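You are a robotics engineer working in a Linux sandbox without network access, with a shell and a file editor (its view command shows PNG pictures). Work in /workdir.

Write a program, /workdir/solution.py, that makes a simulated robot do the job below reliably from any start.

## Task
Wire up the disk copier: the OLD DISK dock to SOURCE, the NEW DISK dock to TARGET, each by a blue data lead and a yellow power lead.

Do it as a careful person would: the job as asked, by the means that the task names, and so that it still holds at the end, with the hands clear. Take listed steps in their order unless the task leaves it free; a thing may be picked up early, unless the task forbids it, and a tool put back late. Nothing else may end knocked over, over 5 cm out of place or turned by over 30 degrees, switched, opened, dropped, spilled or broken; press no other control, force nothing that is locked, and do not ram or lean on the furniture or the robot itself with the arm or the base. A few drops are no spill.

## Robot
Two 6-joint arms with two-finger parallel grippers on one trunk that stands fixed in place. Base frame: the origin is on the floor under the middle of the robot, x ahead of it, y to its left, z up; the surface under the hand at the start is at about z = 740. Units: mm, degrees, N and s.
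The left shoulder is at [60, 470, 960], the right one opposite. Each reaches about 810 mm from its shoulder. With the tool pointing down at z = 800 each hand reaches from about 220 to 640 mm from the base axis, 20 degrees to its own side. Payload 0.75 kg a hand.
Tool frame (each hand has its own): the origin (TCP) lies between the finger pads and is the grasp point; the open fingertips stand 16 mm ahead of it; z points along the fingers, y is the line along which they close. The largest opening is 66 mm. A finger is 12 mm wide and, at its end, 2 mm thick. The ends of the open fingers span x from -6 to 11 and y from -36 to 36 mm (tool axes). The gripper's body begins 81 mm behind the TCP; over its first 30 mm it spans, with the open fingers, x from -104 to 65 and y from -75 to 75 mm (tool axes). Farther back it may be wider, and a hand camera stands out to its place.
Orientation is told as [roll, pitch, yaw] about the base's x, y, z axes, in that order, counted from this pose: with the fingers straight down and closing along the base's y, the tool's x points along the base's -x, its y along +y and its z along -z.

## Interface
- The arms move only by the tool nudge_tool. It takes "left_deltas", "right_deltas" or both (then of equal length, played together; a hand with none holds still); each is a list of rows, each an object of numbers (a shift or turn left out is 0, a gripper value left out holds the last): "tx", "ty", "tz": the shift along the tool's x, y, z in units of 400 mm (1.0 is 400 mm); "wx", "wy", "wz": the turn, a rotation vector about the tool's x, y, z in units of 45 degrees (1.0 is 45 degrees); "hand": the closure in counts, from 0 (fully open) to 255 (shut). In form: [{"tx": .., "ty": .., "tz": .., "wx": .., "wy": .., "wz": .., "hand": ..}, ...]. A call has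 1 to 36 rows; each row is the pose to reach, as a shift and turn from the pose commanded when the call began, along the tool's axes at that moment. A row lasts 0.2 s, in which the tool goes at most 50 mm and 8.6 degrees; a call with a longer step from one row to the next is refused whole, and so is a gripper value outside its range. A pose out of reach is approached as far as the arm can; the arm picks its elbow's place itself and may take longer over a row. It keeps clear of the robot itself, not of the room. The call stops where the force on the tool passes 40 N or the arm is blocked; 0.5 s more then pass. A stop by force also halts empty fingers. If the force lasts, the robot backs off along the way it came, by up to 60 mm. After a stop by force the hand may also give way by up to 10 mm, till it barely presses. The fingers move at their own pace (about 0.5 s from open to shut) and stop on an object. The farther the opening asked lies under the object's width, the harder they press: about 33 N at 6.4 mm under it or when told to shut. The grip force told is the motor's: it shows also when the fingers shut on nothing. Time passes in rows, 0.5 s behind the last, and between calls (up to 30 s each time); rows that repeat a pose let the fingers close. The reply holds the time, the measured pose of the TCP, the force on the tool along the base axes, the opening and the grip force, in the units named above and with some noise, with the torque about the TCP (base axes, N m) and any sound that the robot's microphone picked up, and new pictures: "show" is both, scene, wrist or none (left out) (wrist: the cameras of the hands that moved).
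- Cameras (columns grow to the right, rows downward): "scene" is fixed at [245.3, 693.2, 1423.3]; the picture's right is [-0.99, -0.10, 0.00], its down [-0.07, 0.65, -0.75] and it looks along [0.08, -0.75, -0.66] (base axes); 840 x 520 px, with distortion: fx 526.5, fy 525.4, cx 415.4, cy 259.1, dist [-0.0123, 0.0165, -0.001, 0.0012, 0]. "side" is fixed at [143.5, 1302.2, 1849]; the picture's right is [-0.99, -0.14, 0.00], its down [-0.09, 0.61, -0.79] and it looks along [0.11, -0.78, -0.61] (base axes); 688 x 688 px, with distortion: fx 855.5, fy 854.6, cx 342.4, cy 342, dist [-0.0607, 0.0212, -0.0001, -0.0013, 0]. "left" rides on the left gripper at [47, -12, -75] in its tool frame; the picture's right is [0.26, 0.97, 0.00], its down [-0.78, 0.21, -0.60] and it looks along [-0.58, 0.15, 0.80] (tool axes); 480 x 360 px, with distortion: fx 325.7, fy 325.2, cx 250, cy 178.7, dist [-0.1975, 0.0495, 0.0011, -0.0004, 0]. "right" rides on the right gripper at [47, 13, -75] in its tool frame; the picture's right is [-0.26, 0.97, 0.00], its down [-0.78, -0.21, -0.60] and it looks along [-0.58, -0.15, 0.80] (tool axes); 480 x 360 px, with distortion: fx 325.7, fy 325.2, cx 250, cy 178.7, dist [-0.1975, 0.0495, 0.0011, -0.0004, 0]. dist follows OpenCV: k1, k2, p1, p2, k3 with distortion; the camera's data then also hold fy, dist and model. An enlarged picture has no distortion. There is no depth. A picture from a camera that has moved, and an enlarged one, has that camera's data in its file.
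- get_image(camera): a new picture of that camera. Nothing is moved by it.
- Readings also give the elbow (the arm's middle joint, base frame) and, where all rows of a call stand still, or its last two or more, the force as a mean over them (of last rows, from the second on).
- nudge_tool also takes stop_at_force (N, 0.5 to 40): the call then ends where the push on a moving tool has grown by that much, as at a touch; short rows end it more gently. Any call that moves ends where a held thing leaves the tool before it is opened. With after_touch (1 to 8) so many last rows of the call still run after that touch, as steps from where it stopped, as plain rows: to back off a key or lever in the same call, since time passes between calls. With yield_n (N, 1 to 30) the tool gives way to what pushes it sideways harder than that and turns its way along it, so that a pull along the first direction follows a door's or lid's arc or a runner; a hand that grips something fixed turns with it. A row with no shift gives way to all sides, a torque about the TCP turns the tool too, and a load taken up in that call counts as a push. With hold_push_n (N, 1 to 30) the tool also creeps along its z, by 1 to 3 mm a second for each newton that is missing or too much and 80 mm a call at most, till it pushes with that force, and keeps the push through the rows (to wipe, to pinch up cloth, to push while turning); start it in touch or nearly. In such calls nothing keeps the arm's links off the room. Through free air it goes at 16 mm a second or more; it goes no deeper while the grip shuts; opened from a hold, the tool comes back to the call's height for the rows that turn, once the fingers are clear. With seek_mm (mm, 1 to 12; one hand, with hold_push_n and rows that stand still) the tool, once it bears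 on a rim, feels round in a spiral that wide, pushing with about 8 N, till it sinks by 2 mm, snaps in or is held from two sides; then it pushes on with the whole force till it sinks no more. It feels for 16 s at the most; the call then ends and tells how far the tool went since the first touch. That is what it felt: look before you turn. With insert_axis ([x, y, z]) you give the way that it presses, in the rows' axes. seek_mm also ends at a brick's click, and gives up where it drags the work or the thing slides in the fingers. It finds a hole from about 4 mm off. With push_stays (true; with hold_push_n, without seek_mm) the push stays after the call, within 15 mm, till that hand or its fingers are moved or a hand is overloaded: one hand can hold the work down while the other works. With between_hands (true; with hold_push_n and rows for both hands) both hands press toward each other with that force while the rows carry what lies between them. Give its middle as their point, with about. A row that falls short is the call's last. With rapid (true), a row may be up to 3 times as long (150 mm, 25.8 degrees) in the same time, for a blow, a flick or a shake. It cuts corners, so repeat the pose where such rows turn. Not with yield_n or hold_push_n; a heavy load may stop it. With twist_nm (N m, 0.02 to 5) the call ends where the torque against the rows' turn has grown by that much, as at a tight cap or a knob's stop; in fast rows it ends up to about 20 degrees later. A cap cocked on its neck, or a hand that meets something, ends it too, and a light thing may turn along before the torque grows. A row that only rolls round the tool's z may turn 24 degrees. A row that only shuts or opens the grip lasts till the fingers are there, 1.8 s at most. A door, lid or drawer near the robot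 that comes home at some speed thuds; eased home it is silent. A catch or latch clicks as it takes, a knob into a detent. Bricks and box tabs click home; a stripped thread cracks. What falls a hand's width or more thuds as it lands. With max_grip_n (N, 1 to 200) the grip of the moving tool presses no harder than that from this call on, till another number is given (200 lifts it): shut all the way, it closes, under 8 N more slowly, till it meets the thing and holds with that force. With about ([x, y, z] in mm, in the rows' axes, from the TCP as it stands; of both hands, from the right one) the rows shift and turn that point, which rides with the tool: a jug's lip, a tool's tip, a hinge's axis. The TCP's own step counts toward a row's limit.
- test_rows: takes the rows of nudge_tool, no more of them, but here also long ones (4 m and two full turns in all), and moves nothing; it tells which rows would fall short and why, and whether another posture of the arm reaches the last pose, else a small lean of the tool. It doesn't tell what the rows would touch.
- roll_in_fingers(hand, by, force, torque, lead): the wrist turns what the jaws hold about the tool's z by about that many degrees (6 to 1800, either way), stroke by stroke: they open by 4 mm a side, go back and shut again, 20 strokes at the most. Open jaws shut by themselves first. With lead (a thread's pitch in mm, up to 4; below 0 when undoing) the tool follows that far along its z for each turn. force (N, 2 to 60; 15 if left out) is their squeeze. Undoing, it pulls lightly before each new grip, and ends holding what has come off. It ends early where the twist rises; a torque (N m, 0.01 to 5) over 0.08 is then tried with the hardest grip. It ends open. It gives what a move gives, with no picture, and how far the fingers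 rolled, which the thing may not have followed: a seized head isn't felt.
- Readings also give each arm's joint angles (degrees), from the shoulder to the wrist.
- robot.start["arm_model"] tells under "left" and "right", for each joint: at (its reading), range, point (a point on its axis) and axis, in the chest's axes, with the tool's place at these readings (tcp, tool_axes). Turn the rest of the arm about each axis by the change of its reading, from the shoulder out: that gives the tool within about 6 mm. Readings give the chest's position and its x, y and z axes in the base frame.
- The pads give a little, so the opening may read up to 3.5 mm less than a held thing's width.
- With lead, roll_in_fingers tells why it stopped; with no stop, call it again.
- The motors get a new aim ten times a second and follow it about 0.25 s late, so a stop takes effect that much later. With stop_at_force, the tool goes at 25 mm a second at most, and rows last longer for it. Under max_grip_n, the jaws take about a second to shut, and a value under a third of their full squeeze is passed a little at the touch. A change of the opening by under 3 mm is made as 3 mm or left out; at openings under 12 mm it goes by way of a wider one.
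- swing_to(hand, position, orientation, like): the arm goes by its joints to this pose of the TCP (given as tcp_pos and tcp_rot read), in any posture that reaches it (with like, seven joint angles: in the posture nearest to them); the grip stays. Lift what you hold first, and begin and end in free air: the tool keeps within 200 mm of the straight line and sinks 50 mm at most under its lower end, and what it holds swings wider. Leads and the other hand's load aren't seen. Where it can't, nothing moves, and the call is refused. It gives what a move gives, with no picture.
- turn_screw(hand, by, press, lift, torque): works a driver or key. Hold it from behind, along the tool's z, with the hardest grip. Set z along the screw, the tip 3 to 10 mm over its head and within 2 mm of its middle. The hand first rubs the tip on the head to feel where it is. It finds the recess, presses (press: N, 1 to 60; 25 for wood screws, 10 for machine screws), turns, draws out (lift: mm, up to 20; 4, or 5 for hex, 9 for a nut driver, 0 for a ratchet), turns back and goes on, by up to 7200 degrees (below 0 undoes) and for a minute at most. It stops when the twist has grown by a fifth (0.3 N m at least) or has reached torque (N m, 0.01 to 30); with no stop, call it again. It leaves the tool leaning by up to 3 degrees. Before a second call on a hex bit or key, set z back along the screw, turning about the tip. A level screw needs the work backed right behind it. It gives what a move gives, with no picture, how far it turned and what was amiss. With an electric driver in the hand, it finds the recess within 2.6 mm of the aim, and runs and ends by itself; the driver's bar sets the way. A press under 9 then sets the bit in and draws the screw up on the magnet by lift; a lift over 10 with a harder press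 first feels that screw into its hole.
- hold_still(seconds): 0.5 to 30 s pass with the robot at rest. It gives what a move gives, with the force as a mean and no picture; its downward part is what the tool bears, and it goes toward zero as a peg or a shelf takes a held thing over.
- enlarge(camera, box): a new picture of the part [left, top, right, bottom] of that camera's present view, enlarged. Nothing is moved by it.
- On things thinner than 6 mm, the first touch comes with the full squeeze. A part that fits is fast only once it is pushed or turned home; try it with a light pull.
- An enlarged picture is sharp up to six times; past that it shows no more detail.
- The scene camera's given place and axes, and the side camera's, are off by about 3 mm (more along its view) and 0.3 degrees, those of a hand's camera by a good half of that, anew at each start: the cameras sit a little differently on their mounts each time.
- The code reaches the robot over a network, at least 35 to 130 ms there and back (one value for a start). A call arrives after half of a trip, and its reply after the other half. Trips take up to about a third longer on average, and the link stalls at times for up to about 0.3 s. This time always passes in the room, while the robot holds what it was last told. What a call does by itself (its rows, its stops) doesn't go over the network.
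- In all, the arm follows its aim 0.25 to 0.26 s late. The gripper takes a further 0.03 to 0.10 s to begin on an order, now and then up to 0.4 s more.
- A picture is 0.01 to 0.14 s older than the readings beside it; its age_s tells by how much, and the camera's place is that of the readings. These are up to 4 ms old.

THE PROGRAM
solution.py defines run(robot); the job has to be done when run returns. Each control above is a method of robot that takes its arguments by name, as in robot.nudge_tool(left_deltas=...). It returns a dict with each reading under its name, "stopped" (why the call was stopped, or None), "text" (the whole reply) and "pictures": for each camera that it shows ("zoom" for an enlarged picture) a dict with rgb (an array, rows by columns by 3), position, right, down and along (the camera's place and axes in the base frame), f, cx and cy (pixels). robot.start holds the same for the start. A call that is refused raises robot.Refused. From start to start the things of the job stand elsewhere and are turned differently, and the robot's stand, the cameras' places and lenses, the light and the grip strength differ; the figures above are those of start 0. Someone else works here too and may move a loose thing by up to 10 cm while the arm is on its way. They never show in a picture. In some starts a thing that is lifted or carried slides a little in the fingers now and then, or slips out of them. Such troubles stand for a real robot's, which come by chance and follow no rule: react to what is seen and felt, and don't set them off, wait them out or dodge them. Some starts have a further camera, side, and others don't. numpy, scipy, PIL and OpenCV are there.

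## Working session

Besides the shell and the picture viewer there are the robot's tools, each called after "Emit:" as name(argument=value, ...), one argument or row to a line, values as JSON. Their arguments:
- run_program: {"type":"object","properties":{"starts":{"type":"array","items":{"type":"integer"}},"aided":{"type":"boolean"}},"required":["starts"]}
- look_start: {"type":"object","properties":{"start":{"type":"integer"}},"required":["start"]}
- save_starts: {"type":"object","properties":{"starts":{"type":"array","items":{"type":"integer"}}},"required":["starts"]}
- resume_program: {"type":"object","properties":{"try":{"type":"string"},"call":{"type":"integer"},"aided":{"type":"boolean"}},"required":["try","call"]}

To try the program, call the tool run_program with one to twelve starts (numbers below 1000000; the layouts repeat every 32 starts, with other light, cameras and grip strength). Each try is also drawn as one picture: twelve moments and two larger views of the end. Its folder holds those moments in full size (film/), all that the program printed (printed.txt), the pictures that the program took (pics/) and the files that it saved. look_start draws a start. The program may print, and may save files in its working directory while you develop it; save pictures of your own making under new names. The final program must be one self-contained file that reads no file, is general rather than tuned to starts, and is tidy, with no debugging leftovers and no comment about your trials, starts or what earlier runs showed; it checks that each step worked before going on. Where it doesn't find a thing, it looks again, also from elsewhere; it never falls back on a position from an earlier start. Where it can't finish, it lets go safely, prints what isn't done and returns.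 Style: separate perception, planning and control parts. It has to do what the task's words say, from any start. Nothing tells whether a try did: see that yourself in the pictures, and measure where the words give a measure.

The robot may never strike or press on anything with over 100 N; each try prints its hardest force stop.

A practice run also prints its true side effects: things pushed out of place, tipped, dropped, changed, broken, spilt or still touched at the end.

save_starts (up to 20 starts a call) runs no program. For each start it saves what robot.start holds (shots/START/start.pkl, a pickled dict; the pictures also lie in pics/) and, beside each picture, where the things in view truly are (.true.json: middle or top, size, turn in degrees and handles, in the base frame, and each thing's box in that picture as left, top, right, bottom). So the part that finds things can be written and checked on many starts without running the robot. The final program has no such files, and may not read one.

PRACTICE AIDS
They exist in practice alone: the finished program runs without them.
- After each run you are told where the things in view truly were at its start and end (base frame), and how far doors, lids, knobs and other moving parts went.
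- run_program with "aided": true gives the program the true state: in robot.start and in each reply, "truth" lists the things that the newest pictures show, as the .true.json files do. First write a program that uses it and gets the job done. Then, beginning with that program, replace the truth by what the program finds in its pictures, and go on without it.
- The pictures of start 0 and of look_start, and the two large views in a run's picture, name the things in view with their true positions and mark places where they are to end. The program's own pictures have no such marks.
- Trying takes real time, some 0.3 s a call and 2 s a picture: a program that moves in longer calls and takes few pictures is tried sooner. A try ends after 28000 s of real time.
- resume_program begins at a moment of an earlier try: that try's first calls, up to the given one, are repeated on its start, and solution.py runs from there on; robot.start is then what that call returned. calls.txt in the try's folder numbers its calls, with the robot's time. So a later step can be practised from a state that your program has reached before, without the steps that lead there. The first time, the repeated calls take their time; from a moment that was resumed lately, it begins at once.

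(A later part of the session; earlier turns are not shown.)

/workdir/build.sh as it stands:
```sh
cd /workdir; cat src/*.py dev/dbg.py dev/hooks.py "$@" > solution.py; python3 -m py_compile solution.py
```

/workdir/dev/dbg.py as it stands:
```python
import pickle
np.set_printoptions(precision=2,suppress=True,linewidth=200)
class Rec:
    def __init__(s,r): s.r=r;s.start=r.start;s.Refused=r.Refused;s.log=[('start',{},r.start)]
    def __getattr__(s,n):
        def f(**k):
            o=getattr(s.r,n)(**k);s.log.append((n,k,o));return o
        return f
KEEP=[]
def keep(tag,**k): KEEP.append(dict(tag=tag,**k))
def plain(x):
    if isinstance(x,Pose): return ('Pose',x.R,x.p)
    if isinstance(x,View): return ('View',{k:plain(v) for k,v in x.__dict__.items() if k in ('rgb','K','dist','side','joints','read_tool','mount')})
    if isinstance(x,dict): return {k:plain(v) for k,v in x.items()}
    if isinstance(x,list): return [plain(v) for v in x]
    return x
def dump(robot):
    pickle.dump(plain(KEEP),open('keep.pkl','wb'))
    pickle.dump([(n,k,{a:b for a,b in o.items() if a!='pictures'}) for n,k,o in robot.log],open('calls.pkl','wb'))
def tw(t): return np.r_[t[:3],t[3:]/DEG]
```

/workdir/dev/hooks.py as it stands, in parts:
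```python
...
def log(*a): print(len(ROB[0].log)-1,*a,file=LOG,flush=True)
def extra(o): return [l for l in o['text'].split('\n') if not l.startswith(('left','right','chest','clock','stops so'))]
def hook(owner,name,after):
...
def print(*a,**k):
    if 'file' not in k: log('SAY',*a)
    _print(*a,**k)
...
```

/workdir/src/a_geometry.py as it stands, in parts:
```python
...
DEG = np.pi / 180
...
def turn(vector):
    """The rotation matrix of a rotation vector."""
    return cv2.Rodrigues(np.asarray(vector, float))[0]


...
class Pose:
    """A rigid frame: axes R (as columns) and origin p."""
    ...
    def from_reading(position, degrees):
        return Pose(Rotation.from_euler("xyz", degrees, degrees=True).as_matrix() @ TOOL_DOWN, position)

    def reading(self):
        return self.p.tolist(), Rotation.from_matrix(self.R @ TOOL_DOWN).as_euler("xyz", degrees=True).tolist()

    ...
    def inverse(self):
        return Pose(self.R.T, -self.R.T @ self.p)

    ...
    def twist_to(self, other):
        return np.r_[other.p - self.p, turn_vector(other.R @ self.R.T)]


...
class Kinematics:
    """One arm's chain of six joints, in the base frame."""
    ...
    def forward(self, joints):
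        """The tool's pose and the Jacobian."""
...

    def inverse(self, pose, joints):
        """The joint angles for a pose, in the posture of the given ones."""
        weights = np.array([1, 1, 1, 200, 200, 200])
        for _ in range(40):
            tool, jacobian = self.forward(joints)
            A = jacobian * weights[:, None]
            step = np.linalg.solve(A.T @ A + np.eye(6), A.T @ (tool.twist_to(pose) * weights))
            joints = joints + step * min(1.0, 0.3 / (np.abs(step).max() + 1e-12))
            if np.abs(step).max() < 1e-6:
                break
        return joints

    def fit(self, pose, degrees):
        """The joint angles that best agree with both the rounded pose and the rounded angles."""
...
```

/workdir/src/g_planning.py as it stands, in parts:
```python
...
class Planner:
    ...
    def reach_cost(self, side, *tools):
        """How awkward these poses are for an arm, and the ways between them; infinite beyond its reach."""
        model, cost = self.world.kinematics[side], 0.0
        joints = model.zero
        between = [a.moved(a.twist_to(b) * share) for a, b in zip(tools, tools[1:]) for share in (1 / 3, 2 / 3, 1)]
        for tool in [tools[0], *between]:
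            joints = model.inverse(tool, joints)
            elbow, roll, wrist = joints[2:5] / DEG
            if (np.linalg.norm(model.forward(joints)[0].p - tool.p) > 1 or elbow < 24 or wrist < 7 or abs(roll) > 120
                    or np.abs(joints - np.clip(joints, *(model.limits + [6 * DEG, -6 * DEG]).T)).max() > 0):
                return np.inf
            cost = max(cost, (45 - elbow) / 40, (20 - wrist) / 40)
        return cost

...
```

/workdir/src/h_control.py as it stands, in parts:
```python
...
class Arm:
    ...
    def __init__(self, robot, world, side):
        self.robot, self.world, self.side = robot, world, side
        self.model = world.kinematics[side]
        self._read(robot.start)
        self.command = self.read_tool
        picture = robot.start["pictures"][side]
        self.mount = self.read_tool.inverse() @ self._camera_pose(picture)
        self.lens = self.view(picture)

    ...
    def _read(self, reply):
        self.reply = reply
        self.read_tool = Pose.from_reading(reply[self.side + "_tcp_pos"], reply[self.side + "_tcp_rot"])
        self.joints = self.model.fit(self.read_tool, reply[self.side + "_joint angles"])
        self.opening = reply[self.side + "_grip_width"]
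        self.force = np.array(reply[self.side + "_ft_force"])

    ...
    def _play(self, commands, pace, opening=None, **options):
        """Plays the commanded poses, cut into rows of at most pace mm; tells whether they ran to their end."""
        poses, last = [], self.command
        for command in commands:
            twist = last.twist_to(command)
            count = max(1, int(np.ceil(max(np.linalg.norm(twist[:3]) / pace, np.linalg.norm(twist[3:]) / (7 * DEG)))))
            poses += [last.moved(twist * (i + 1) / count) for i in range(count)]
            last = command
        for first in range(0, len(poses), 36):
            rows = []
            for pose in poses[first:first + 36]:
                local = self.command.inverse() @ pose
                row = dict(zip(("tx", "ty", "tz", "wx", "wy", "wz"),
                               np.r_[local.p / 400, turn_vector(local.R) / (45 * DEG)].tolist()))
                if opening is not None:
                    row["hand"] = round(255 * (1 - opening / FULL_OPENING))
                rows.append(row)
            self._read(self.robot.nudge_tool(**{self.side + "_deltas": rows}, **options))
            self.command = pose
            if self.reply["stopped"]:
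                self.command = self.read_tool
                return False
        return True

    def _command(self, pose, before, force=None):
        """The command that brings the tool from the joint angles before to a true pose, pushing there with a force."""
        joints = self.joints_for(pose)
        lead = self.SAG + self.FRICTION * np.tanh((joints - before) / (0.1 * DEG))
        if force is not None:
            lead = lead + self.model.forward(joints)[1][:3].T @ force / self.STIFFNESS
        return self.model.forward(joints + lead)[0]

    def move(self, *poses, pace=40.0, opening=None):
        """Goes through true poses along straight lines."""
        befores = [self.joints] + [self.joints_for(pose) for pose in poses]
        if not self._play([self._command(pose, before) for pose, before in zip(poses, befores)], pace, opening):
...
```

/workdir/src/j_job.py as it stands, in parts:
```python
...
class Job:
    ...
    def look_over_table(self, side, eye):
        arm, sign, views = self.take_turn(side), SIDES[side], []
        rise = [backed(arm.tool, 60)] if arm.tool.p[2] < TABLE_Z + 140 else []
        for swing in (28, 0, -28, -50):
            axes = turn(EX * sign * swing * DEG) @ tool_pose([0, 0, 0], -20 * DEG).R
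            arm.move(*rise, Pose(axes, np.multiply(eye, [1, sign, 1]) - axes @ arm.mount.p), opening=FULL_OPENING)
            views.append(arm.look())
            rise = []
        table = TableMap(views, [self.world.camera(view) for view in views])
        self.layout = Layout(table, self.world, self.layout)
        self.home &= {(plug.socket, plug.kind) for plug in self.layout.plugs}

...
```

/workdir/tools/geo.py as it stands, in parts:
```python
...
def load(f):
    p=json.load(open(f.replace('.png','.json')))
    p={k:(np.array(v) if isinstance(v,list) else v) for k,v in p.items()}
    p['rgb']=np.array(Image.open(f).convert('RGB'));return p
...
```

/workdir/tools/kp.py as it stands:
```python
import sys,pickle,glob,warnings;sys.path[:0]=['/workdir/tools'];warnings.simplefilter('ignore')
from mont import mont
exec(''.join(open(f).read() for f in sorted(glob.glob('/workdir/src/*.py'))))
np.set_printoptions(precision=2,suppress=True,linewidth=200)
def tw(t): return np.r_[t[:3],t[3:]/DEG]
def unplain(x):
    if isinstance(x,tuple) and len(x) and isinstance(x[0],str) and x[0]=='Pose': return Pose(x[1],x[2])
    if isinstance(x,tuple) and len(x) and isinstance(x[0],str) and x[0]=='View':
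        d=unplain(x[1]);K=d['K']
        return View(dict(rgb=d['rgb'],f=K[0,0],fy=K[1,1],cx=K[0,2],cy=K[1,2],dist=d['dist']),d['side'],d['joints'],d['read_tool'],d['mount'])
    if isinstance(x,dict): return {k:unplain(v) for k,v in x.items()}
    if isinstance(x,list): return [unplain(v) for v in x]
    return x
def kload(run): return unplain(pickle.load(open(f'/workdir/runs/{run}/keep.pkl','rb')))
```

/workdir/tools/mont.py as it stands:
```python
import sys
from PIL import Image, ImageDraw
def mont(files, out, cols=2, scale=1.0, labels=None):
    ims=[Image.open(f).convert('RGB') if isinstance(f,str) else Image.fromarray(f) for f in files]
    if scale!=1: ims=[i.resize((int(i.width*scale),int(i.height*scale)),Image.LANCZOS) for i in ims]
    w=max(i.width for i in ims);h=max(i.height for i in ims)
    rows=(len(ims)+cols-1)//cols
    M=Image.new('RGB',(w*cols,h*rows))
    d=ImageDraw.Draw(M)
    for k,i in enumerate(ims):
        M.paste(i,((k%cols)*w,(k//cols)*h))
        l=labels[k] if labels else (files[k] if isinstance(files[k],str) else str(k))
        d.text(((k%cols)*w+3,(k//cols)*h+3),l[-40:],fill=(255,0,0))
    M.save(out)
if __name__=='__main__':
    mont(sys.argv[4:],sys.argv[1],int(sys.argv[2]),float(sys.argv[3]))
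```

```bash
cd /workdir; cat > tools/drift.py <<'EOF'
import sys;sys.path[:0]=['/workdir/tools']
from kp import *
run=sys.argv[1]
calls=pickle.load(open(f'/workdir/runs/{run}/calls.pkl','rb'))
st=calls[0][2]
K={s:Kinematics(st,s) for s in ('left','right')}
rd=lambda o,s:Pose.from_reading(o[s+'_tcp_pos'],o[s+'_tcp_rot'])
cmd={s:rd(st,s) for s in K}
lo,hi=int(sys.argv[2]),int(sys.argv[3])
for i,(n,k,o) in enumerate(calls):
    if n!='nudge_tool': continue
    for s in K:
        if s+'_deltas' in k:
            r=k[s+'_deltas'][-1]
            cmd[s]=cmd[s]@Pose(turn(np.array([r['wx'],r['wy'],r['wz']])*45*DEG),np.array([r['tx'],r['ty'],r['tz']])*400)
            q=K[s].fit(rd(o,s),o[s+'_joint angles'])
            qc=K[s].inverse(cmd[s],q)
            if lo<=i<=hi: print(i,s[0],len(k[s+'_deltas']),'dq',(qc-q)/DEG,'dp',tw(rd(o,s).twist_to(cmd[s])).round(1),'q',(q/DEG).round(),o['stopped'] or '')
            if o['stopped']: cmd[s]=rd(o,s)
EOF
python3 tools/drift.py 012_start0 0 110 | cut -c1-190
```

```text
1 l 8 dq [ 0.24 -0.64  0.73 -0.71  0.02  0.36] dp [-3.3  2.4 -1.1  0.7 -0.  -0. ] q [ 16. -21. 118.   1.  81.  15.] 
2 r 4 dq [ 0.12 -0.32  0.87 -0.61 -0.89  0.21] dp [-1.5 -1.1 -1.5  0.  -0.4  0.5] q [ 45.   2. 124. -21.  41.  60.] 
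4 r 6 dq [-0.04  0.51 -0.84  0.53  0.16 -0.13] dp [ 0.3  3.1 -0.7  0.3  0.3 -0.1] q [ 63.  31.  81. -20.  61.  71.] 
6 r 3 dq [-0.04  0.34  0.84  0.09 -0.84 -0.44] dp [-2.6 -2.5 -7.2 -0.3  0.4  0.6] q [ 56.  39.  86. -26.  39.  57.] 
8 r 6 dq [ 0.2   0.1  -0.26  0.77 -0.14  0.3 ] dp [-3.1  3.7 -0.1  0.7  0.5 -0.3] q [ 58.  49.  56. -12.  73.  78.] 
10 r 8 dq [-0.38 -0.51  0.66  0.18 -0.48 -1.23] dp [-1.3 -2.6  1.  -0.2 -0.3  0.7] q [ 29.  14. 130. -28.  11.  38.] 
12 r 6 dq [ 0.11  0.55 -0.53 -0.01  0.03  0.47] dp [ 1.5  2.  -1.4  0.   0.  -0.3] q [ 37.  16. 113. -13.  44.  64.] 
14 r 8 dq [-0.42 -0.07 -0.43 -0.3   0.81 -0.84] dp [-0.3 -3.   2.5 -0.4  0.2  0.5] q [ 16. -21. 119.   1.  81.  14.] 
15 l 6 dq [ 0.53  0.88 -0.5  -0.9  -0.31  1.07] dp [ 1.7 -4.  -2.2  0.2 -0.3 -0.2] q [ 45.   2. 126. -21.  41.  59.] 
17 l 6 dq [ 0.19  1.04 -1.36  0.2   0.13  0.22] dp [ 0.5 -5.9 -2.3 -0.3  0.   0.1] q [ 62.  30.  82. -19.  60.  72.] 
19 l 3 dq [-0.28  0.64 -0.79  0.02 -0.31 -0.5 ] dp [ 4.  -1.7 -1.6 -0.2 -0.2 -0.2] q [ 56.  41.  82. -24.  41.  60.] 
21 l 6 dq [ 0.11  0.45 -0.63  0.46  0.16  0.22] dp [-1.6 -2.5 -1.5 -0.3  0.4  0.2] q [ 58.  55.  44. -11.  79.  82.] 
23 l 8 dq [-0.58 -1.06  0.62 -0.08 -0.05 -1.15] dp [ 0.5  4.4  4.7  0.2 -0.5 -0.5] q [ 31.  17. 127. -29.  13.  47.] 
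25 l 6 dq [ 0.13  0.6  -0.48 -0.3   0.12  0.62] dp [ 1.3 -1.2 -2.   0.2  0.   0.3] q [ 38.  19. 110. -12.  46.  69.] 
27 l 9 dq [ 0.78  2.72 -4.68  1.05  4.23  0.22] dp [-4.6 -7.2  4.5  1.3  2.1 -0.8] q [ 52.  32.  55.   2. 125.  60.] 
29 l 5 dq [ 0.24  0.57 -2.53  0.96  2.96  0.53] dp [-4.2 -1.9 10.2  0.2  1.3 -0.6] q [49. 23. 69. 16. 99. 52.] 
31 l 4 dq [ 0.34  0.56 -2.18  0.68  2.29  1.41] dp [-4.  -3.9  8.7  0.   1.5 -0.4] q [45. 16. 82. 35. 77. 35.] 
33 l 4 dq [ 0.38 -0.13 -1.23  0.03  1.37  2.  ] dp [-4.4 -2.5  8.6  0.   1.3 -0.3] q [42. 14. 91. 57. 65. 15.] 
35 l 12 dq [ 1.07  0.3  -0.78  0.95  2.58 -1.24] dp [-7.5 -2.7  0.2  1.8  1.3 -0.6] q [ 44.  24. 105. -31.  46.  94.] 
36 l 3 dq [ 0.46 -0.11  0.18  1.    1.27 -1.31] dp [-6.4  0.7 -0.9  1.1  1.2 -0.4] q [ 41.  32. 102. -35.  40.  97.] 
38 l 8 dq [ 0.39 -0.43  0.58  1.38  1.26 -1.42] dp [-7.7  2.2 -0.   1.   1.3 -0.2] q [ 41.  36. 100. -40.  38. 101.] 
39 l 9 dq [ 0.49 -0.35  0.48  1.34  1.51 -1.2 ] dp [-8.1  2.1 -0.2  1.1  1.4  0. ] q [ 41.  35. 101. -38.  39.  99.] 
40 l 8 dq [ 0.48 -0.07  0.4   0.89  1.23 -1.02] dp [-7.2  1.8 -1.6  1.2  1.2 -0.2] q [ 40.  38. 100. -39.  38. 100.] 
41 l 2 dq [ 0.58 -0.22  0.71  0.92  1.17 -1.  ] dp [-8.8  1.9 -1.6  1.2  1.3 -0.3] q [ 40.  38. 100. -39.  38. 100.] 
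42 l 6 dq [ 0.93 -1.53  0.24  1.65  2.29 -2.17] dp [-9.9 -1.2  8.9  0.9  1.3 -0.9] q [ 45.  25. 104. -33.  47.  97.] 
44 l 6 dq [ 0.99  0.2  -0.59  1.63  1.75 -1.89] dp [-10.7  -4.7  -1.3   1.1   1.5  -1.3] q [ 53.  37.  81. -28.  48.  74.] 
46 l 4 dq [ 0.59  0.    0.04  1.07  1.   -1.46] dp [-7.7 -1.8 -1.9  0.9  1.1 -1. ] q [ 51.  44.  77. -28.  45.  73.] 
49 l 8 dq [ 0.27  0.04 -0.01  1.06  1.36 -1.33] dp [-6.   1.1 -2.2  1.1  1.3 -0.5] q [ 49.  46.  72. -26.  47.  70.] 
52 l 8 dq [ 0.24  0.16 -0.14  1.07  1.38 -1.39] dp [-5.6  1.1 -2.7  1.1  1.4 -0.5] q [ 49.  46.  71. -26.  48.  69.] 
53 l 2 dq [-0.91  0.05 -0.21  0.31  1.23 -1.07] dp [ 4.6  9.6 -0.4  1.2  0.6  0.6] q [ 49.  46.  71. -26.  48.  68.] 
54 l 3 dq [-2.33 -0.12 -0.36 -0.26  1.25 -0.9 ] dp [16.1 20.3  2.8  1.2  0.1  1.9] q [ 49.  46.  71. -26.  48.  68.] 
55 l 3 dq [-3.98 -0.17 -0.83 -0.69  1.22 -1.08] dp [29.5 31.9  6.4  1.2 -0.5  3.2] q [ 49.  47.  71. -26.  48.  68.] 
56 l 3 dq [-5.26 -0.25 -1.01 -1.43  0.97 -0.89] dp [40.3 41.8  9.1  1.1 -1.3  4.2] q [ 49.  47.  71. -26.  48.  68.] 
57 l 2 dq [-6.3  -0.69 -0.59 -1.89  0.74 -0.49] dp [47.1 51.6 11.9  1.1 -1.7  5.3] q [ 49.  47.  70. -26.  48.  67.] 
58 l 4 dq [-0.13 -0.3  -0.07  0.51  0.15 -1.21] dp [ 0.4  0.   2.8  0.   0.1 -0.7] q [ 49.  47.  70. -26.  48.  69.] 
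59 l 2 dq [ 0.28 -0.29 -0.13  0.71  1.41 -1.22] dp [-4.4  0.3  2.   1.   0.8 -0.5] q [ 48.  47.  70. -26.  47.  69.] 
60 l 4 dq [ 1.14 -1.26  0.28  1.16  1.78 -0.63] dp [-12.   -4.8   8.3   0.3   0.9  -0.5] q [ 49.  41.  75. -27.  48.  70.] 
61 l 1 dq [ 1.04  0.49 -0.72  1.02  1.99 -1.43] dp [-10.6  -4.9  -3.2   1.4   1.5  -1.2] q [ 49.  41.  73. -23.  51.  66.] 
64 l 10 dq [ 0.82  2.54 -4.66  1.08  4.36  0.63] dp [-5.3 -6.9  5.9  1.4  2.  -0.5] q [ 52.  32.  55.   2. 125.  59.] 
66 l 5 dq [ 0.34  0.81 -2.74  0.96  2.94  0.39] dp [-4.2 -3.1  9.2  0.2  1.3 -0.9] q [48. 23. 69. 17. 99. 52.] 
68 l 4 dq [ 0.41  0.24 -1.86  0.6   2.14  1.4 ] dp [-5.  -3.3  9.3  0.   1.3 -0.5] q [45. 16. 82. 35. 77. 35.] 
70 l 4 dq [ 0.51 -0.04 -1.42 -0.12  1.35  2.15] dp [-4.7 -3.3  8.6  0.1  1.2 -0.4] q [42. 14. 91. 57. 66. 15.] 
72 l 14 dq [ 0.59 -0.1  -0.71  0.75  2.97 -1.35] dp [-4.8  1.2  4.   1.9  1.5 -0.2] q [ 39.  17. 117. -31.  49. 115.] 
73 l 3 dq [ 0.62 -0.52 -0.07  1.03  2.51 -1.33] dp [-6.2  1.7  4.   1.6  1.3 -0.1] q [ 35.  25. 117. -37.  41. 118.] 
75 l 8 dq [ 0.47 -0.59  0.43  1.27  1.87 -1.76] dp [-7.4  2.6  2.8  1.4  1.4 -0.3] q [ 34.  29. 116. -41.  39. 124.] 
76 l 9 dq [ 0.42 -0.51  0.74  1.16  1.91 -1.41] dp [-9.4  4.6  1.5  1.6  1.8 -0.1] q [ 35.  28. 117. -39.  42. 122.] 
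77 l 8 dq [ 0.27 -0.29  0.31  1.05  1.77 -1.94] dp [-6.4  3.7  1.5  1.5  1.6 -0.6] q [ 34.  30. 116. -41.  40. 124.] 
78 l 2 dq [ 0.3  -0.43  0.32  1.3   1.3  -1.91] dp [-6.   1.7  1.8  0.9  1.4 -0.5] q [ 34.  30. 116. -41.  40. 124.] 
79 l 6 dq [ 1.08 -1.4  -0.62  0.98  2.64 -1.65] dp [-5.1 -4.  11.7  0.7  0.6 -0.9] q [ 40.  18. 115. -32.  52. 118.] 
81 l 8 dq [ 0.58 -0.35 -0.55  2.11  2.33 -2.44] dp [-5.6 -1.   2.5  1.2  1.3 -0.5] q [ 41.  21. 111. -32.  31.  69.] 
83 l 4 dq [ 0.6  -0.12 -0.26  1.84  1.93 -2.16] dp [-5.9 -0.5 -0.1  1.3  1.3 -0.4] q [ 38.  28. 107. -35.  27.  71.] 
86 l 8 dq [ 0.63 -0.26 -0.2   1.34  2.39 -1.9 ] dp [-6.5  0.4  0.6  1.6  1.3 -0.5] q [ 37.  31. 103. -32.  28.  66.] 
87 l 9 dq [ 0.42 -0.07 -0.33  1.6   2.3  -2.38] dp [-5.8  1.2 -0.3  1.6  1.5 -0.7] q [ 38.  30. 103. -31.  30.  66.] 
88 l 8 dq [ 0.41 -0.08 -0.3   1.4   2.16 -1.97] dp [-5.4  1.1 -0.2  1.5  1.4 -0.5] q [ 38.  30. 103. -30.  30.  65.] 
91 l 8 dq [ 0.52 -0.02 -0.27  0.86  2.04 -1.63] dp [-5.4  0.4 -0.5  1.6  1.2 -0.7] q [ 37.  31. 101. -29.  31.  63.] 
92 l 2 dq [-0.22 -0.19 -0.32  0.14  1.69 -0.81] dp [0.1 5.  1.9 1.3 0.6 0.2] q [ 37.  31. 101. -29.  31.  62.] 
93 l 2 dq [-1.18 -0.43 -0.66  0.21  1.75 -1.17] dp [ 6.4 10.7  5.6  1.1  0.1  0.9] q [ 37.  31. 101. -29.  31.  62.] 
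94 l 2 dq [-2.23 -0.53 -1.1  -0.25  1.49 -1.32] dp [14.5 16.7  9.3  0.9 -0.6  1.4] q [ 36.  31. 100. -29.  31.  62.] 
95 l 2 dq [-2.94 -0.76 -1.25 -0.23  1.5  -1.19] dp [18.7 21.6 12.2  0.6 -0.9  2.3] q [ 36.  32. 100. -29.  31.  62.] 
96 l 3 dq [ 0.06 -0.39 -0.07  0.55  0.68 -1.43] dp [-0.9  0.1  2.9  0.6  0.2 -0.8] q [ 36.  32. 100. -30.  30.  63.] 
97 l 2 dq [ 0.64 -0.42 -0.    0.87  2.01 -1.42] dp [-6.3 -0.3  1.5  1.4  1.1 -0.6] q [ 36.  32. 100. -30.  29.  63.] 
98 l 4 dq [ 1.12 -1.3   0.01  1.52  2.59 -1.91] dp [-9.3 -3.6  7.6  1.1  1.  -1. ] q [ 36.  24. 104. -29.  30.  63.] 
99 l 1 dq [ 1.    0.13 -0.67  1.    2.24 -1.64] dp [-6.8 -4.3 -0.2  1.4  1.3 -1.1] q [ 37.  25. 103. -26.  34.  60.] 
102 l 10 dq [ 0.83  2.51 -4.52  1.18  4.29  0.97] dp [-5.8 -6.9  5.5  1.4  1.9 -0.3] q [ 52.  32.  54.   2. 125.  60.] 
104 l 5 dq [ 0.3   0.64 -2.41  1.19  2.75  0.86] dp [-4.9 -2.9  9.1  0.1  1.5 -0.3] q [ 49.  23.  68.  16. 100.  52.] 
106 l 4 dq [ 0.45  0.08 -1.35  0.68  1.77  1.5 ] dp [-5.8 -3.   7.9  0.1  1.5 -0.2] q [45. 17. 81. 35. 77. 35.] 
108 l 4 dq [ 0.51  0.04 -1.61 -0.22  1.49  2.28] dp [-4.6 -3.4  8.9  0.2  1.2 -0.5] q [42. 14. 91. 57. 66. 15.] 
110 l 9 dq [ 1.12  0.58 -1.05  1.42  1.73 -1.33] dp [-10.1  -6.3  -2.2   1.    1.2  -1.1] q [ 56.  33.  88. -23.  40.  56.] 
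```

```bash
cd /workdir; grep -l swing_to dev/*.py; grep -h swing_to dev/*.py | head; python3 - <<'EOF'
import pickle,numpy as np
calls=pickle.load(open('/workdir/runs/012_start0/calls.pkl','rb'))
print(calls[0][2]['arm_model']['left']['range'])
print(calls[27][2]['text'])
print([ (i,o['stopped']) for i,(n,k,o) in enumerate(calls) if o.get('stopped')])
EOF
cat src/c_vision.py | head -80
```

```text
dev/e8.py
    L._read(robot.swing_to(hand='left',position=p,orientation=r));print(extra(L.reply),tw(b.twist_to(L.read_tool)),tw(L.read_tool.twist_to(L.command)))
[[-175.0, 175.0], [-104.0, 70.0], [0.0, 0.0], [2.0, 178.0], [-175.0, 175.0], [-105.0, 126.0], [-175.0, 175.0]]
clock: 37.4
left_tcp_pos: [304.7, 149.8, 1031.3]
left_tcp_rot: [27.3, 16.9, 11.2]
left_ft_force: [-3.7, 5.2, -1.9]
left_moment: [0.03, -0.1, 0.06]
left_grip_width: 65.9
left_gripper_force: 0.1
left_joint angles: [51.9, 31.8, 0.0, 54.9, 1.7, 125.1, 59.6]
left_elbow: [188.8, 306.0, 1184.0]
left hand out of reach, approached as far as the arm can: row 9 (row 9: joint 5 at its end (1 is at the shoulder); short by 7.0 mm and 2.0 degrees)
right_tcp_pos: [295.7, -397.6, 1021.2]
right_tcp_rot: [1.1, -0.9, 2.1]
right_ft_force: [1.5, 0.2, 0.3]
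right_moment: [0.02, -0.05, -0.02]
right_grip_width: 65.9
right_gripper_force: 0.1
right_joint angles: [16.4, -21.5, 0.0, 119.2, 0.9, 81.2, 14.1]
right_elbow: [6.8, -485.0, 1261.1]
left joints allow a turn about the tool's z of: [230.0, -110.0]
chest position: [-0.0, -0.1, 960.1]
chest axes: [[1.0, 0.0, 0.0], [0.0, 1.0, 0.0], [0.0, 0.0, 1.0]]
[]
# ======================================================================================
# Perception: pictures and the printed faces
# ======================================================================================

class View:
    """One picture of a hand's camera, with its lens and the arm's readings at that moment."""

    _rays = {}

    def __init__(self, picture, side, joints, read_tool, mount):
        self.rgb = picture["rgb"]
        self.grey = self.rgb.astype(np.float32).mean(axis=2)
        self.height, self.width = self.grey.shape
        self.K = np.array([[picture["f"], 0, picture["cx"]], [0, picture.get("fy", picture["f"]), picture["cy"]],
                           [0, 0, 1.0]])
        self.dist = np.array(picture.get("dist", np.zeros(5)), float)
        self.side, self.joints, self.read_tool, self.mount = side, joints, read_tool, mount

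    def pixels(self, points):
        """The pixels of points given in the camera's axes."""
        k1, k2, p1, p2, _ = self.dist
        depth = np.maximum(points[..., 2], 1e-3)
        x, y = points[..., 0] / depth, points[..., 1] / depth
        r = np.minimum(x * x + y * y, 2.0)
        gain = 1 + k1 * r + k2 * r * r
        u = x * gain + 2 * p1 * x * y + p2 * (r + 2 * x * x)
        v = y * gain + p1 * (r + 2 * y * y) + 2 * p2 * x * y
        return np.stack([self.K[0, 0] * u + self.K[0, 2], self.K[1, 1] * v + self.K[1, 2]], axis=-1)

    def rays(self):
        """Each pixel's line of sight in the camera's axes, at depth 1."""
        key = (self.K.tobytes(), self.dist.tobytes(), self.grey.shape)
        if key not in View._rays:
            if len(View._rays) > 8:
                View._rays.clear()
            grid = np.stack(np.meshgrid(np.arange(self.width), np.arange(self.height)), -1).astype(np.float32)
            flat = cv2.undistortPointsIter(grid.reshape(-1, 1, 2), self.K, self.dist, None, None, (1, 12, 0))
            View._rays[key] = np.dstack([flat.reshape(grid.shape), np.ones(self.grey.shape, np.float32)])
        return View._rays[key]

    def sample(self, image, pixels, outside=np.nan):
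        pixels = np.clip(pixels, -50, 5000).astype(np.float32)
        return cv2.remap(image, pixels[..., 0], pixels[..., 1], cv2.INTER_LINEAR, borderValue=(outside,) * 4)


def band_passed(image, fine, coarse):
    """The image's detail between two scales, with its contrast evened out."""
    known = np.isfinite(image)
    image = np.where(known, image, image[known].mean() if known.any() else 0).astype(np.float32)
    band = cv2.GaussianBlur(image, (0, 0), fine) - cv2.GaussianBlur(image, (0, 0), coarse)
    return band / np.sqrt(cv2.GaussianBlur(band * band, (0, 0), 6) + 25)


def search_face(view, camera, face):
    """Likely poses of an upright face in the camera's axes, best first, with no foreknowledge of its place."""
    small = cv2.resize(face.picture, None, fx=1 / face.SCALE, fy=1 / face.SCALE, interpolation=cv2.INTER_AREA)
    template = band_passed(small, 1.2, 4)
    left, top = -330, 140
    u, v = np.meshgrid(np.arange(left, -left) + 0.5, np.arange(top, -40, -1) - 0.5)
    grid = np.dstack([u, v, np.zeros_like(u)])
    found = []
    for ahead, roll in itertools.product(np.arange(400, 640, 12), (-5, 0, 5)):
        plane = camera.inverse() @ Pose(FACE_AXES @ turn(EZ * roll * DEG), [ahead, camera.p[1], TABLE_Z])
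        flat = band_passed(view.sample(view.grey, view.pixels(plane(grid))), 1, 4)
        _, score, _, (i, j) = cv2.minMaxLoc(cv2.matchTemplate(flat, template, cv2.TM_CCORR))
        found.append((score, Pose(plane.R, plane([left + i + face.half_width, top - j - face.TOP, 0]))))
    return [pose for _, pose in sorted(found, key=lambda item: -item[0])[:3]]


def drawn_face(view, face, pose):
    """The face as this camera would see it (NaN elsewhere), each pixel's u and v, and the pixels per mm."""
    plane = view.rays() @ np.linalg.inv(np.c_[pose.R[:, :2], pose.p]).T.astype(np.float32)
    uv = plane[..., :2] / np.maximum(plane[..., 2:], 1e-7)
    seen = (np.abs(uv[..., 0]) < face.half_width) & (uv[..., 1] > face.BOTTOM) & (uv[..., 1] < face.TOP)
    if seen.sum() < 400:
        return None
    middle = pose([*uv[seen].mean(axis=0), 0])
    scale = view.K[0, 0] / np.linalg.norm(middle)
    slant = np.sqrt(max(0.05, 1 - (pose.R[:, 1] @ unit(middle)) ** 2))
    blur = 0.75 * face.SCALE / scale
```

```bash
cd /workdir
python3 - <<'EOF'
import re
p='/workdir/src/h_control.py';s=open(p).read()
s=s.replace('''        self.command = self.read_tool
        picture =''','''        self.command, self.command_known = self.read_tool, True
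        picture =''')
s=s.replace('''            self.command = pose
            if self.reply["stopped"]:
                self.command = self.read_tool
                return False
        return True
''','''            self.command = pose
            if self.reply["stopped"]:
                self.command, self.command_known = self.read_tool, True
                return False
            if "out of reach" in self.reply["text"]:
                self.command_known = False
        return True

    def renew_command(self):
        """In free air: tells the arm its pose outright, if a row that fell short has left its command unknown."""
        if not self.command_known:
            pose = self.read_tool
            position, orientation = pose.reading()
            self._read(self.robot.swing_to(hand=self.side, position=position, orientation=orientation,
                                           like=self.reply[self.side + "_joint angles"]))
            self.command, self.command_known = pose, True
''')
s=s.replace('''        return self.model.forward(joints + lead)[0]
''','''        return self.model.forward(self.model.within_range(joints + lead, 1.5 * DEG))[0]
''')
open(p,'w').write(s)
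p='/workdir/src/a_geometry.py';s=open(p).read()
s=s.replace('''    def inverse(self, pose, joints):
        """The joint''','''    def within_range(self, joints, margin):
        return np.clip(joints, self.limits[:, 0] + margin, self.limits[:, 1] - margin)

    def inverse(self, pose, joints):
        """The joint''')
open(p,'w').write(s)
p='/workdir/src/g_planning.py';s=open(p).read()
s=s.replace('''or np.abs(joints - np.clip(joints, *(model.limits + [6 * DEG, -6 * DEG]).T)).max() > 0):''','''or (joints != model.within_range(joints, 6 * DEG)).any()):''')
open(p,'w').write(s)
p='/workdir/src/j_job.py';s=open(p).read()
s=s.replace('''            rise = []
        table =''','''            rise = []
        arm.renew_command()
        table =''')
open(p,'w').write(s)
p='/workdir/dev/hooks.py';s=open(p).read()
s=s.replace("if not l.startswith(('left','right','chest','clock','stops so'))]","if not l.startswith(('left_','right_','chest','clock','stops so','left joints allow','right joints allow'))]")
open(p,'w').write(s)
EOF
python3 - <<'EOF'
import json,glob
for s in range(32):
    f=glob.glob(f'/workdir/shots/{s}/pics/*scene*.true.json')[0];d=json.load(open(f))
    if s==0: print(json.dumps(d)[:900])
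EOF
```

```text
{"time_s": 0.0, "things": [{"name": "blue data lead", "centre": [314.0, -1.0, 744.0], "corners": [[412.0, 35.0, 745.0], [285.0, 53.0, 742.0], [258.0, -29.0, 746.0], [373.0, -82.0, 745.0]], "top_z": 746.0, "box": [363, 257, 452, 314]}, {"name": "blue data plug", "centre": [433.0, 28.0, 745.0], "size": [16.0, 10.0, 49.0], "yaw": -108.0, "tilt": 90, "foot_top_z": [740.0, 750.0], "box": [338, 288, 364, 301]}, {"name": "blue data plug", "centre": [395.0, -88.0, 745.0], "size": [16.0, 10.0, 49.0], "yaw": -103.0, "tilt": 90, "foot_top_z": [740.0, 750.0], "box": [370, 249, 394, 260]}, {"name": "blue data lead", "centre": [310.0, -107.0, 743.0], "corners": [[399.0, -167.0, 745.0], [382.0, -35.0, 745.0], [264.0, -64.0, 742.0], [276.0, -158.0, 742.0]], "top_z": 745.0, "box": [385, 229, 455, 277]}, {"name": "blue data plug", "centre": [405.0, -36.0, 745.0], "size": [16.0, 10.0, 49.0], "yaw": -92.0, 
```

```bash
cd /workdir; python3 - <<'EOF'
import json,glob
for s in range(32):
    f=glob.glob(f'/workdir/shots/{s}/pics/*scene*.true.json')[0];d=json.load(open(f))
    if s==0: print(sorted({t['name'] for t in d['things']}))
    c=[t for t in d['things'] if 'copier' in t['name']][0]
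    P=[t for t in d['things'] if t['name'].endswith('plug')]
    print(s,c.get('centre',c.get('top'))[:2],' '.join('%s%d,%d'%(t['name'][0],t['centre'][0],t['centre'][1]) for t in P))
EOF
sh build.sh
```

```text
['blue data lead', 'blue data plug', 'yellow power lead', 'yellow power plug']Traceback (most recent call last):
  File "<stdin>", line 5, in <module>
IndexError: list index out of range
```

```bash
cd /workdir; ls shots/0/pics; python3 - <<'EOF'
import json,glob
for f in glob.glob(f'/workdir/shots/1/pics/*.true.json'):
    d=json.load(open(f));print(f,[t['name'] for t in d['things']], [k for k in d if k!='things'])
EOF
tail -c 1500 runs/012_start0/printed.txt; ls runs/012_start0
```

```text
000_left.json
000_left.png
000_left.true.json
000_right.json
000_right.png
000_right.true.json
000_scene.json
000_scene.png
000_scene.true.json
000_side.json
000_side.png
000_side.true.json
/workdir/shots/1/pics/000_side.true.json ['blue data lead', 'blue data plug', 'blue data plug', 'blue data lead', 'blue data plug', 'blue data plug', 'yellow power lead', 'yellow power plug', 'yellow power plug', 'yellow power lead', 'yellow power plug', 'yellow power plug'] ['time_s']
/workdir/shots/1/pics/000_scene.true.json ['blue data lead', 'blue data plug', 'blue data plug', 'blue data lead', 'blue data plug', 'blue data plug', 'yellow power lead', 'yellow power plug', 'yellow power plug', 'yellow power lead', 'yellow power plug', 'yellow power plug'] ['time_s']
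/workdir/shots/1/pics/000_right.true.json ['blue data lead', 'blue data plug', 'blue data plug', 'blue data lead', 'blue data plug', 'blue data plug', 'yellow power lead', 'yellow power plug', 'yellow power plug', 'yellow power lead', 'yellow power plug', 'yellow power plug'] ['time_s']
/workdir/shots/1/pics/000_left.true.json ['blue data lead', 'blue data plug', 'blue data plug', 'blue data lead', 'blue data plug', 'blue data plug', 'yellow power lead', 'yellow power plug', 'yellow power plug', 'yellow power lead', 'yellow power plug', 'yellow power plug'] ['time_s']
Trying again: the hand is held back
All four leads are plugged in.
pS pO dO dS dS dT dN pT pN real 524 s
calls.pkl
calls.txt
film
film.png
keep.pkl
log.txt
pics
printed.txt
solution.py
```

Emit:
run_program(
  starts=[1,3,5,7],
)

```text
start 1: the program ran to its end; ended at 594 s after 437 calls; force stops 0; side effects: none; picture: runs/013_start1/film.png
truly, at the start (base frame, mm): blue data lead middle [282.0, -85.0, 744.0]; blue data plug middle [353.0, 13.0, 745.0], turned -65.0 degrees; blue data plug middle [402.0, -97.0, 745.0], turned -66.0 degrees; blue data lead middle [335.0, -122.0, 743.0]; blue data plug middle [432.0, -50.0, 745.0], turned -83.0 degrees; blue data plug middle [446.0, -169.0, 745.0], turned -83.0 degrees; yellow power lead middle [343.0, 308.0, 743.0]; yellow power plug middle [464.0, 304.0, 745.0], turned -122.0 degrees; yellow power plug middle [400.0, 202.0, 745.0], turned -122.0 degrees; yellow power lead middle [317.0, -270.0, 743.0]; yellow power plug middle [433.0, -236.0, 745.0], turned -104.0 degrees; yellow power plug middle [404.0, -353.0, 745.0], turned -104.0 degrees
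truly, at the end (base frame, mm): blue data lead middle [408.0, 141.0, 773.0]; blue data plug middle [494.0, 260.0, 792.0], turned -89.0 degrees; blue data plug middle [494.0, 18.0, 793.0], turned -91.0 degrees; blue data lead middle [407.0, -159.0, 777.0]; blue data plug middle [494.0, -38.0, 792.0], turned -89.0 degrees; blue data plug middle [494.0, -280.0, 793.0], turned -90.0 degrees; yellow power lead middle [343.0, 308.0, 743.0]; yellow power plug middle [464.0, 304.0, 745.0], turned -122.0 degrees; yellow power plug middle [400.0, 202.0, 745.0], turned -122.0 degrees; yellow power lead middle [317.0, -270.0, 743.0]; yellow power plug middle [433.0, -236.0, 745.0], turned -104.0 degrees; yellow power plug middle [404.0, -353.0, 745.0], turned -104.0 degrees; vented base cover middle [210.0, 525.0, 747.0], turned -90.0 degrees; electric cross screwdriver middle [429.0, 750.0, 899.0], turned -90.0 degrees; way bar (green end pushed in: it drives in; red: o middle [424.0, 750.0, 848.0], slid to 5.0 (shut -5.0, open 5.0); tool block middle [430.0, 750.0, 775.0], turned -90.0 degrees
truly, parts that move: way bar (green end pushed in: it drives in; red: o slides from -5 (shut) to 5 (open) mm: 5 at the start, 5 to 5 on the way, 5 at the end
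Trying again: the fingers didn't shut on the plug
Trying again: the plug sits askew in the fingers
Trying again: the plug sits askew in the fingers
Trying again: the plug sits askew in the fingers
Trying again: the plug sits askew in the fingers
Trying again: something is in the fingers' way
Not done: power lead between OLD DISK and SOURCE; power lead between TARGET and NEW DISK
dO dS dS dS dS dS dS dS x x x x x dT dN - - - - - - real 578 s

start 3: the program ran to its end; ended at 478 s after 347 calls; force stops 0; side effects: none; picture: runs/013_start3/film.png
truly, at the start (base frame, mm): blue data lead middle [346.0, 67.0, 743.0]; blue data plug middle [441.0, 141.0, 745.0], turned -82.0 degrees; blue data plug middle [458.0, 22.0, 745.0], turned -82.0 degrees; blue data lead middle [308.0, -34.0, 744.0]; blue data plug middle [384.0, 62.0, 745.0], turned -67.0 degrees; blue data plug middle [426.0, -50.0, 745.0], turned -67.0 degrees; yellow power lead middle [317.0, 236.0, 743.0]; yellow power plug middle [391.0, 332.0, 745.0], turned -68.0 degrees; yellow power plug middle [437.0, 221.0, 745.0], turned -68.0 degrees; yellow power lead middle [353.0, -273.0, 743.0]; yellow power plug middle [460.0, -217.0, 745.0], turned -92.0 degrees; yellow power plug middle [456.0, -337.0, 745.0], turned -92.0 degrees
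truly, at the end (base frame, mm): blue data lead middle [414.0, 147.0, 762.0]; blue data plug middle [494.0, 260.0, 792.0], turned -89.0 degrees; blue data plug middle [494.0, 19.0, 791.0], turned -94.0 degrees; blue data lead middle [409.0, -151.0, 769.0]; blue data plug middle [493.0, -38.0, 793.0], turned -89.0 degrees; blue data plug middle [494.0, -279.0, 792.0], turned -94.0 degrees; yellow power lead middle [317.0, 236.0, 743.0]; yellow power plug middle [391.0, 332.0, 745.0], turned -68.0 degrees; yellow power plug middle [437.0, 221.0, 745.0], turned -68.0 degrees; yellow power lead middle [353.0, -273.0, 743.0]; yellow power plug middle [460.0, -217.0, 745.0], turned -92.0 degrees; yellow power plug middle [456.0, -337.0, 745.0], turned -92.0 degrees; vented base cover middle [210.0, 525.0, 747.0], turned -90.0 degrees; blue screw stand middle [370.0, 560.0, 745.0], turned -90.0 degrees; electric cross screwdriver middle [429.0, 750.0, 899.0], turned -90.0 degrees; way bar (green end pushed in: it drives in; red: o middle [424.0, 750.0, 848.0], slid to 5.0 (shut -5.0, open 5.0)
truly, parts that move: way bar (green end pushed in: it drives in; red: o slides from -5 (shut) to 5 (open) mm: 5 at the start, 5 to 5 on the way, 5 at the end
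Trying again: the hand is held back
Trying again: stopped in row 6 (left hand): the held thing left the tool; the commanded pose is now the measured one
Trying again: the fingers didn't shut on the plug
Trying again: the plug sits askew in the fingers
Not done: power lead between OLD DISK and SOURCE; power lead between TARGET and NEW DISK
dO dS dN dT dm dT dT dT x x x - - - - - - real 495 s

start 5: the program ran to its end; ended at 555 s after 429 calls; force stops 0; side effects: none; picture: runs/013_start5/film.png
truly, at the start (base frame, mm): blue data lead middle [300.0, 68.0, 743.0]; blue data plug middle [390.0, 149.0, 745.0], turned -78.0 degrees; blue data plug middle [416.0, 32.0, 745.0], turned -78.0 degrees; blue data lead middle [321.0, -98.0, 743.0]; blue data plug middle [406.0, -12.0, 745.0], turned -74.0 degrees; blue data plug middle [438.0, -128.0, 745.0], turned -74.0 degrees; yellow power lead middle [310.0, 242.0, 743.0]; yellow power plug middle [408.0, 313.0, 745.0], turned -84.0 degrees; yellow power plug middle [421.0, 194.0, 745.0], turned -84.0 degrees; yellow power lead middle [343.0, -239.0, 743.0]; yellow power plug middle [452.0, -186.0, 745.0], turned -94.0 degrees; yellow power plug middle [445.0, -305.0, 745.0], turned -94.0 degrees
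truly, at the end (base frame, mm): blue data lead middle [406.0, 144.0, 776.0]; blue data plug middle [494.0, 260.0, 792.0], turned -89.0 degrees; blue data plug middle [494.0, 19.0, 792.0], turned -94.0 degrees; blue data lead middle [411.0, -156.0, 765.0]; blue data plug middle [494.0, -39.0, 792.0], turned -89.0 degrees; blue data plug middle [494.0, -280.0, 791.0], turned -90.0 degrees; yellow power lead middle [394.0, 140.0, 771.0]; yellow power plug middle [495.0, 210.0, 793.0], turned -90.0 degrees; yellow power plug middle [495.0, 70.0, 792.0], turned -90.0 degrees; yellow power lead middle [396.0, -159.0, 766.0]; yellow power plug middle [494.0, -90.0, 792.0], turned -90.0 degrees; yellow power plug middle [495.0, -230.0, 792.0], turned -90.0 degrees; vented base cover middle [210.0, 525.0, 747.0], turned -90.0 degrees; blue screw stand middle [370.0, 560.0, 745.0], turned -90.0 degrees; electric cross screwdriver middle [429.0, 750.0, 899.0], turned -90.0 degrees; way bar (green end pushed in: it drives in; red: o middle [424.0, 750.0, 848.0], slid to 5.0 (shut -5.0, open 5.0)
truly, parts that move: way bar (green end pushed in: it drives in; red: o slides from -5 (shut) to 5 (open) mm: 5 at the start, 5 to 5 on the way, 5 at the end; electric cross screwdriver shaft turns from 0 (shut) to 360 (open) degrees: 0 at the start, 0 to 0 on the way, 0 at the end
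Trying again: held like this, the plug can't go in
All four leads are plugged in.
dO dS dN dT - - pS pO pO pT pN real 574 s

start 7: the program ran to its end; ended at 654 s after 529 calls; force stops 0; side effects: none; picture: runs/013_start7/film.png
truly, at the start (base frame, mm): blue data lead middle [335.0, 169.0, 743.0]; blue data plug middle [435.0, 218.0, 745.0], turned -89.0 degrees; blue data plug middle [437.0, 98.0, 745.0], turned -89.0 degrees; blue data lead middle [314.0, 5.0, 744.0]; blue data plug middle [426.0, 50.0, 745.0], turned -98.0 degrees; blue data plug middle [410.0, -69.0, 745.0], turned -97.0 degrees; yellow power lead middle [265.0, 294.0, 743.0]; yellow power plug middle [379.0, 332.0, 745.0], turned -102.0 degrees; yellow power plug middle [356.0, 214.0, 746.0], turned -102.0 degrees; yellow power lead middle [366.0, -91.0, 743.0]; yellow power plug middle [481.0, -51.0, 745.0], turned -101.0 degrees; yellow power plug middle [458.0, -169.0, 745.0], turned -101.0 degrees
truly, at the end (base frame, mm): blue data lead middle [412.0, 245.0, 770.0]; blue data plug middle [494.0, 359.0, 792.0], turned -88.0 degrees; blue data plug middle [494.0, 118.0, 792.0], turned -91.0 degrees; blue data lead middle [436.0, -58.0, 794.0]; blue data plug middle [494.0, 62.0, 792.0], turned -89.0 degrees; blue data plug middle [494.0, -179.0, 792.0], turned -92.0 degrees; yellow power lead middle [395.0, 240.0, 769.0]; yellow power plug middle [495.0, 310.0, 793.0], turned -90.0 degrees; yellow power plug middle [495.0, 170.0, 792.0], turned -90.0 degrees; yellow power lead middle [396.0, -61.0, 766.0]; yellow power plug middle [494.0, 10.0, 791.0], turned -91.0 degrees; yellow power plug middle [494.0, -130.0, 793.0], turned -90.0 degrees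; vented base cover middle [210.0, 625.0, 747.0], turned -90.0 degrees; blue screw stand middle [370.0, 660.0, 745.0], turned -90.0 degrees
truly, parts that move: way bar (green end pushed in: it drives in; red: o slides from -5 (shut) to 5 (open) mm: 5 at the start, 5 to 5 on the way, 5 at the end
All four leads are plugged in.
dS dO pS pO dT dN pT x x x x x x x x pN x x real 777 s
```

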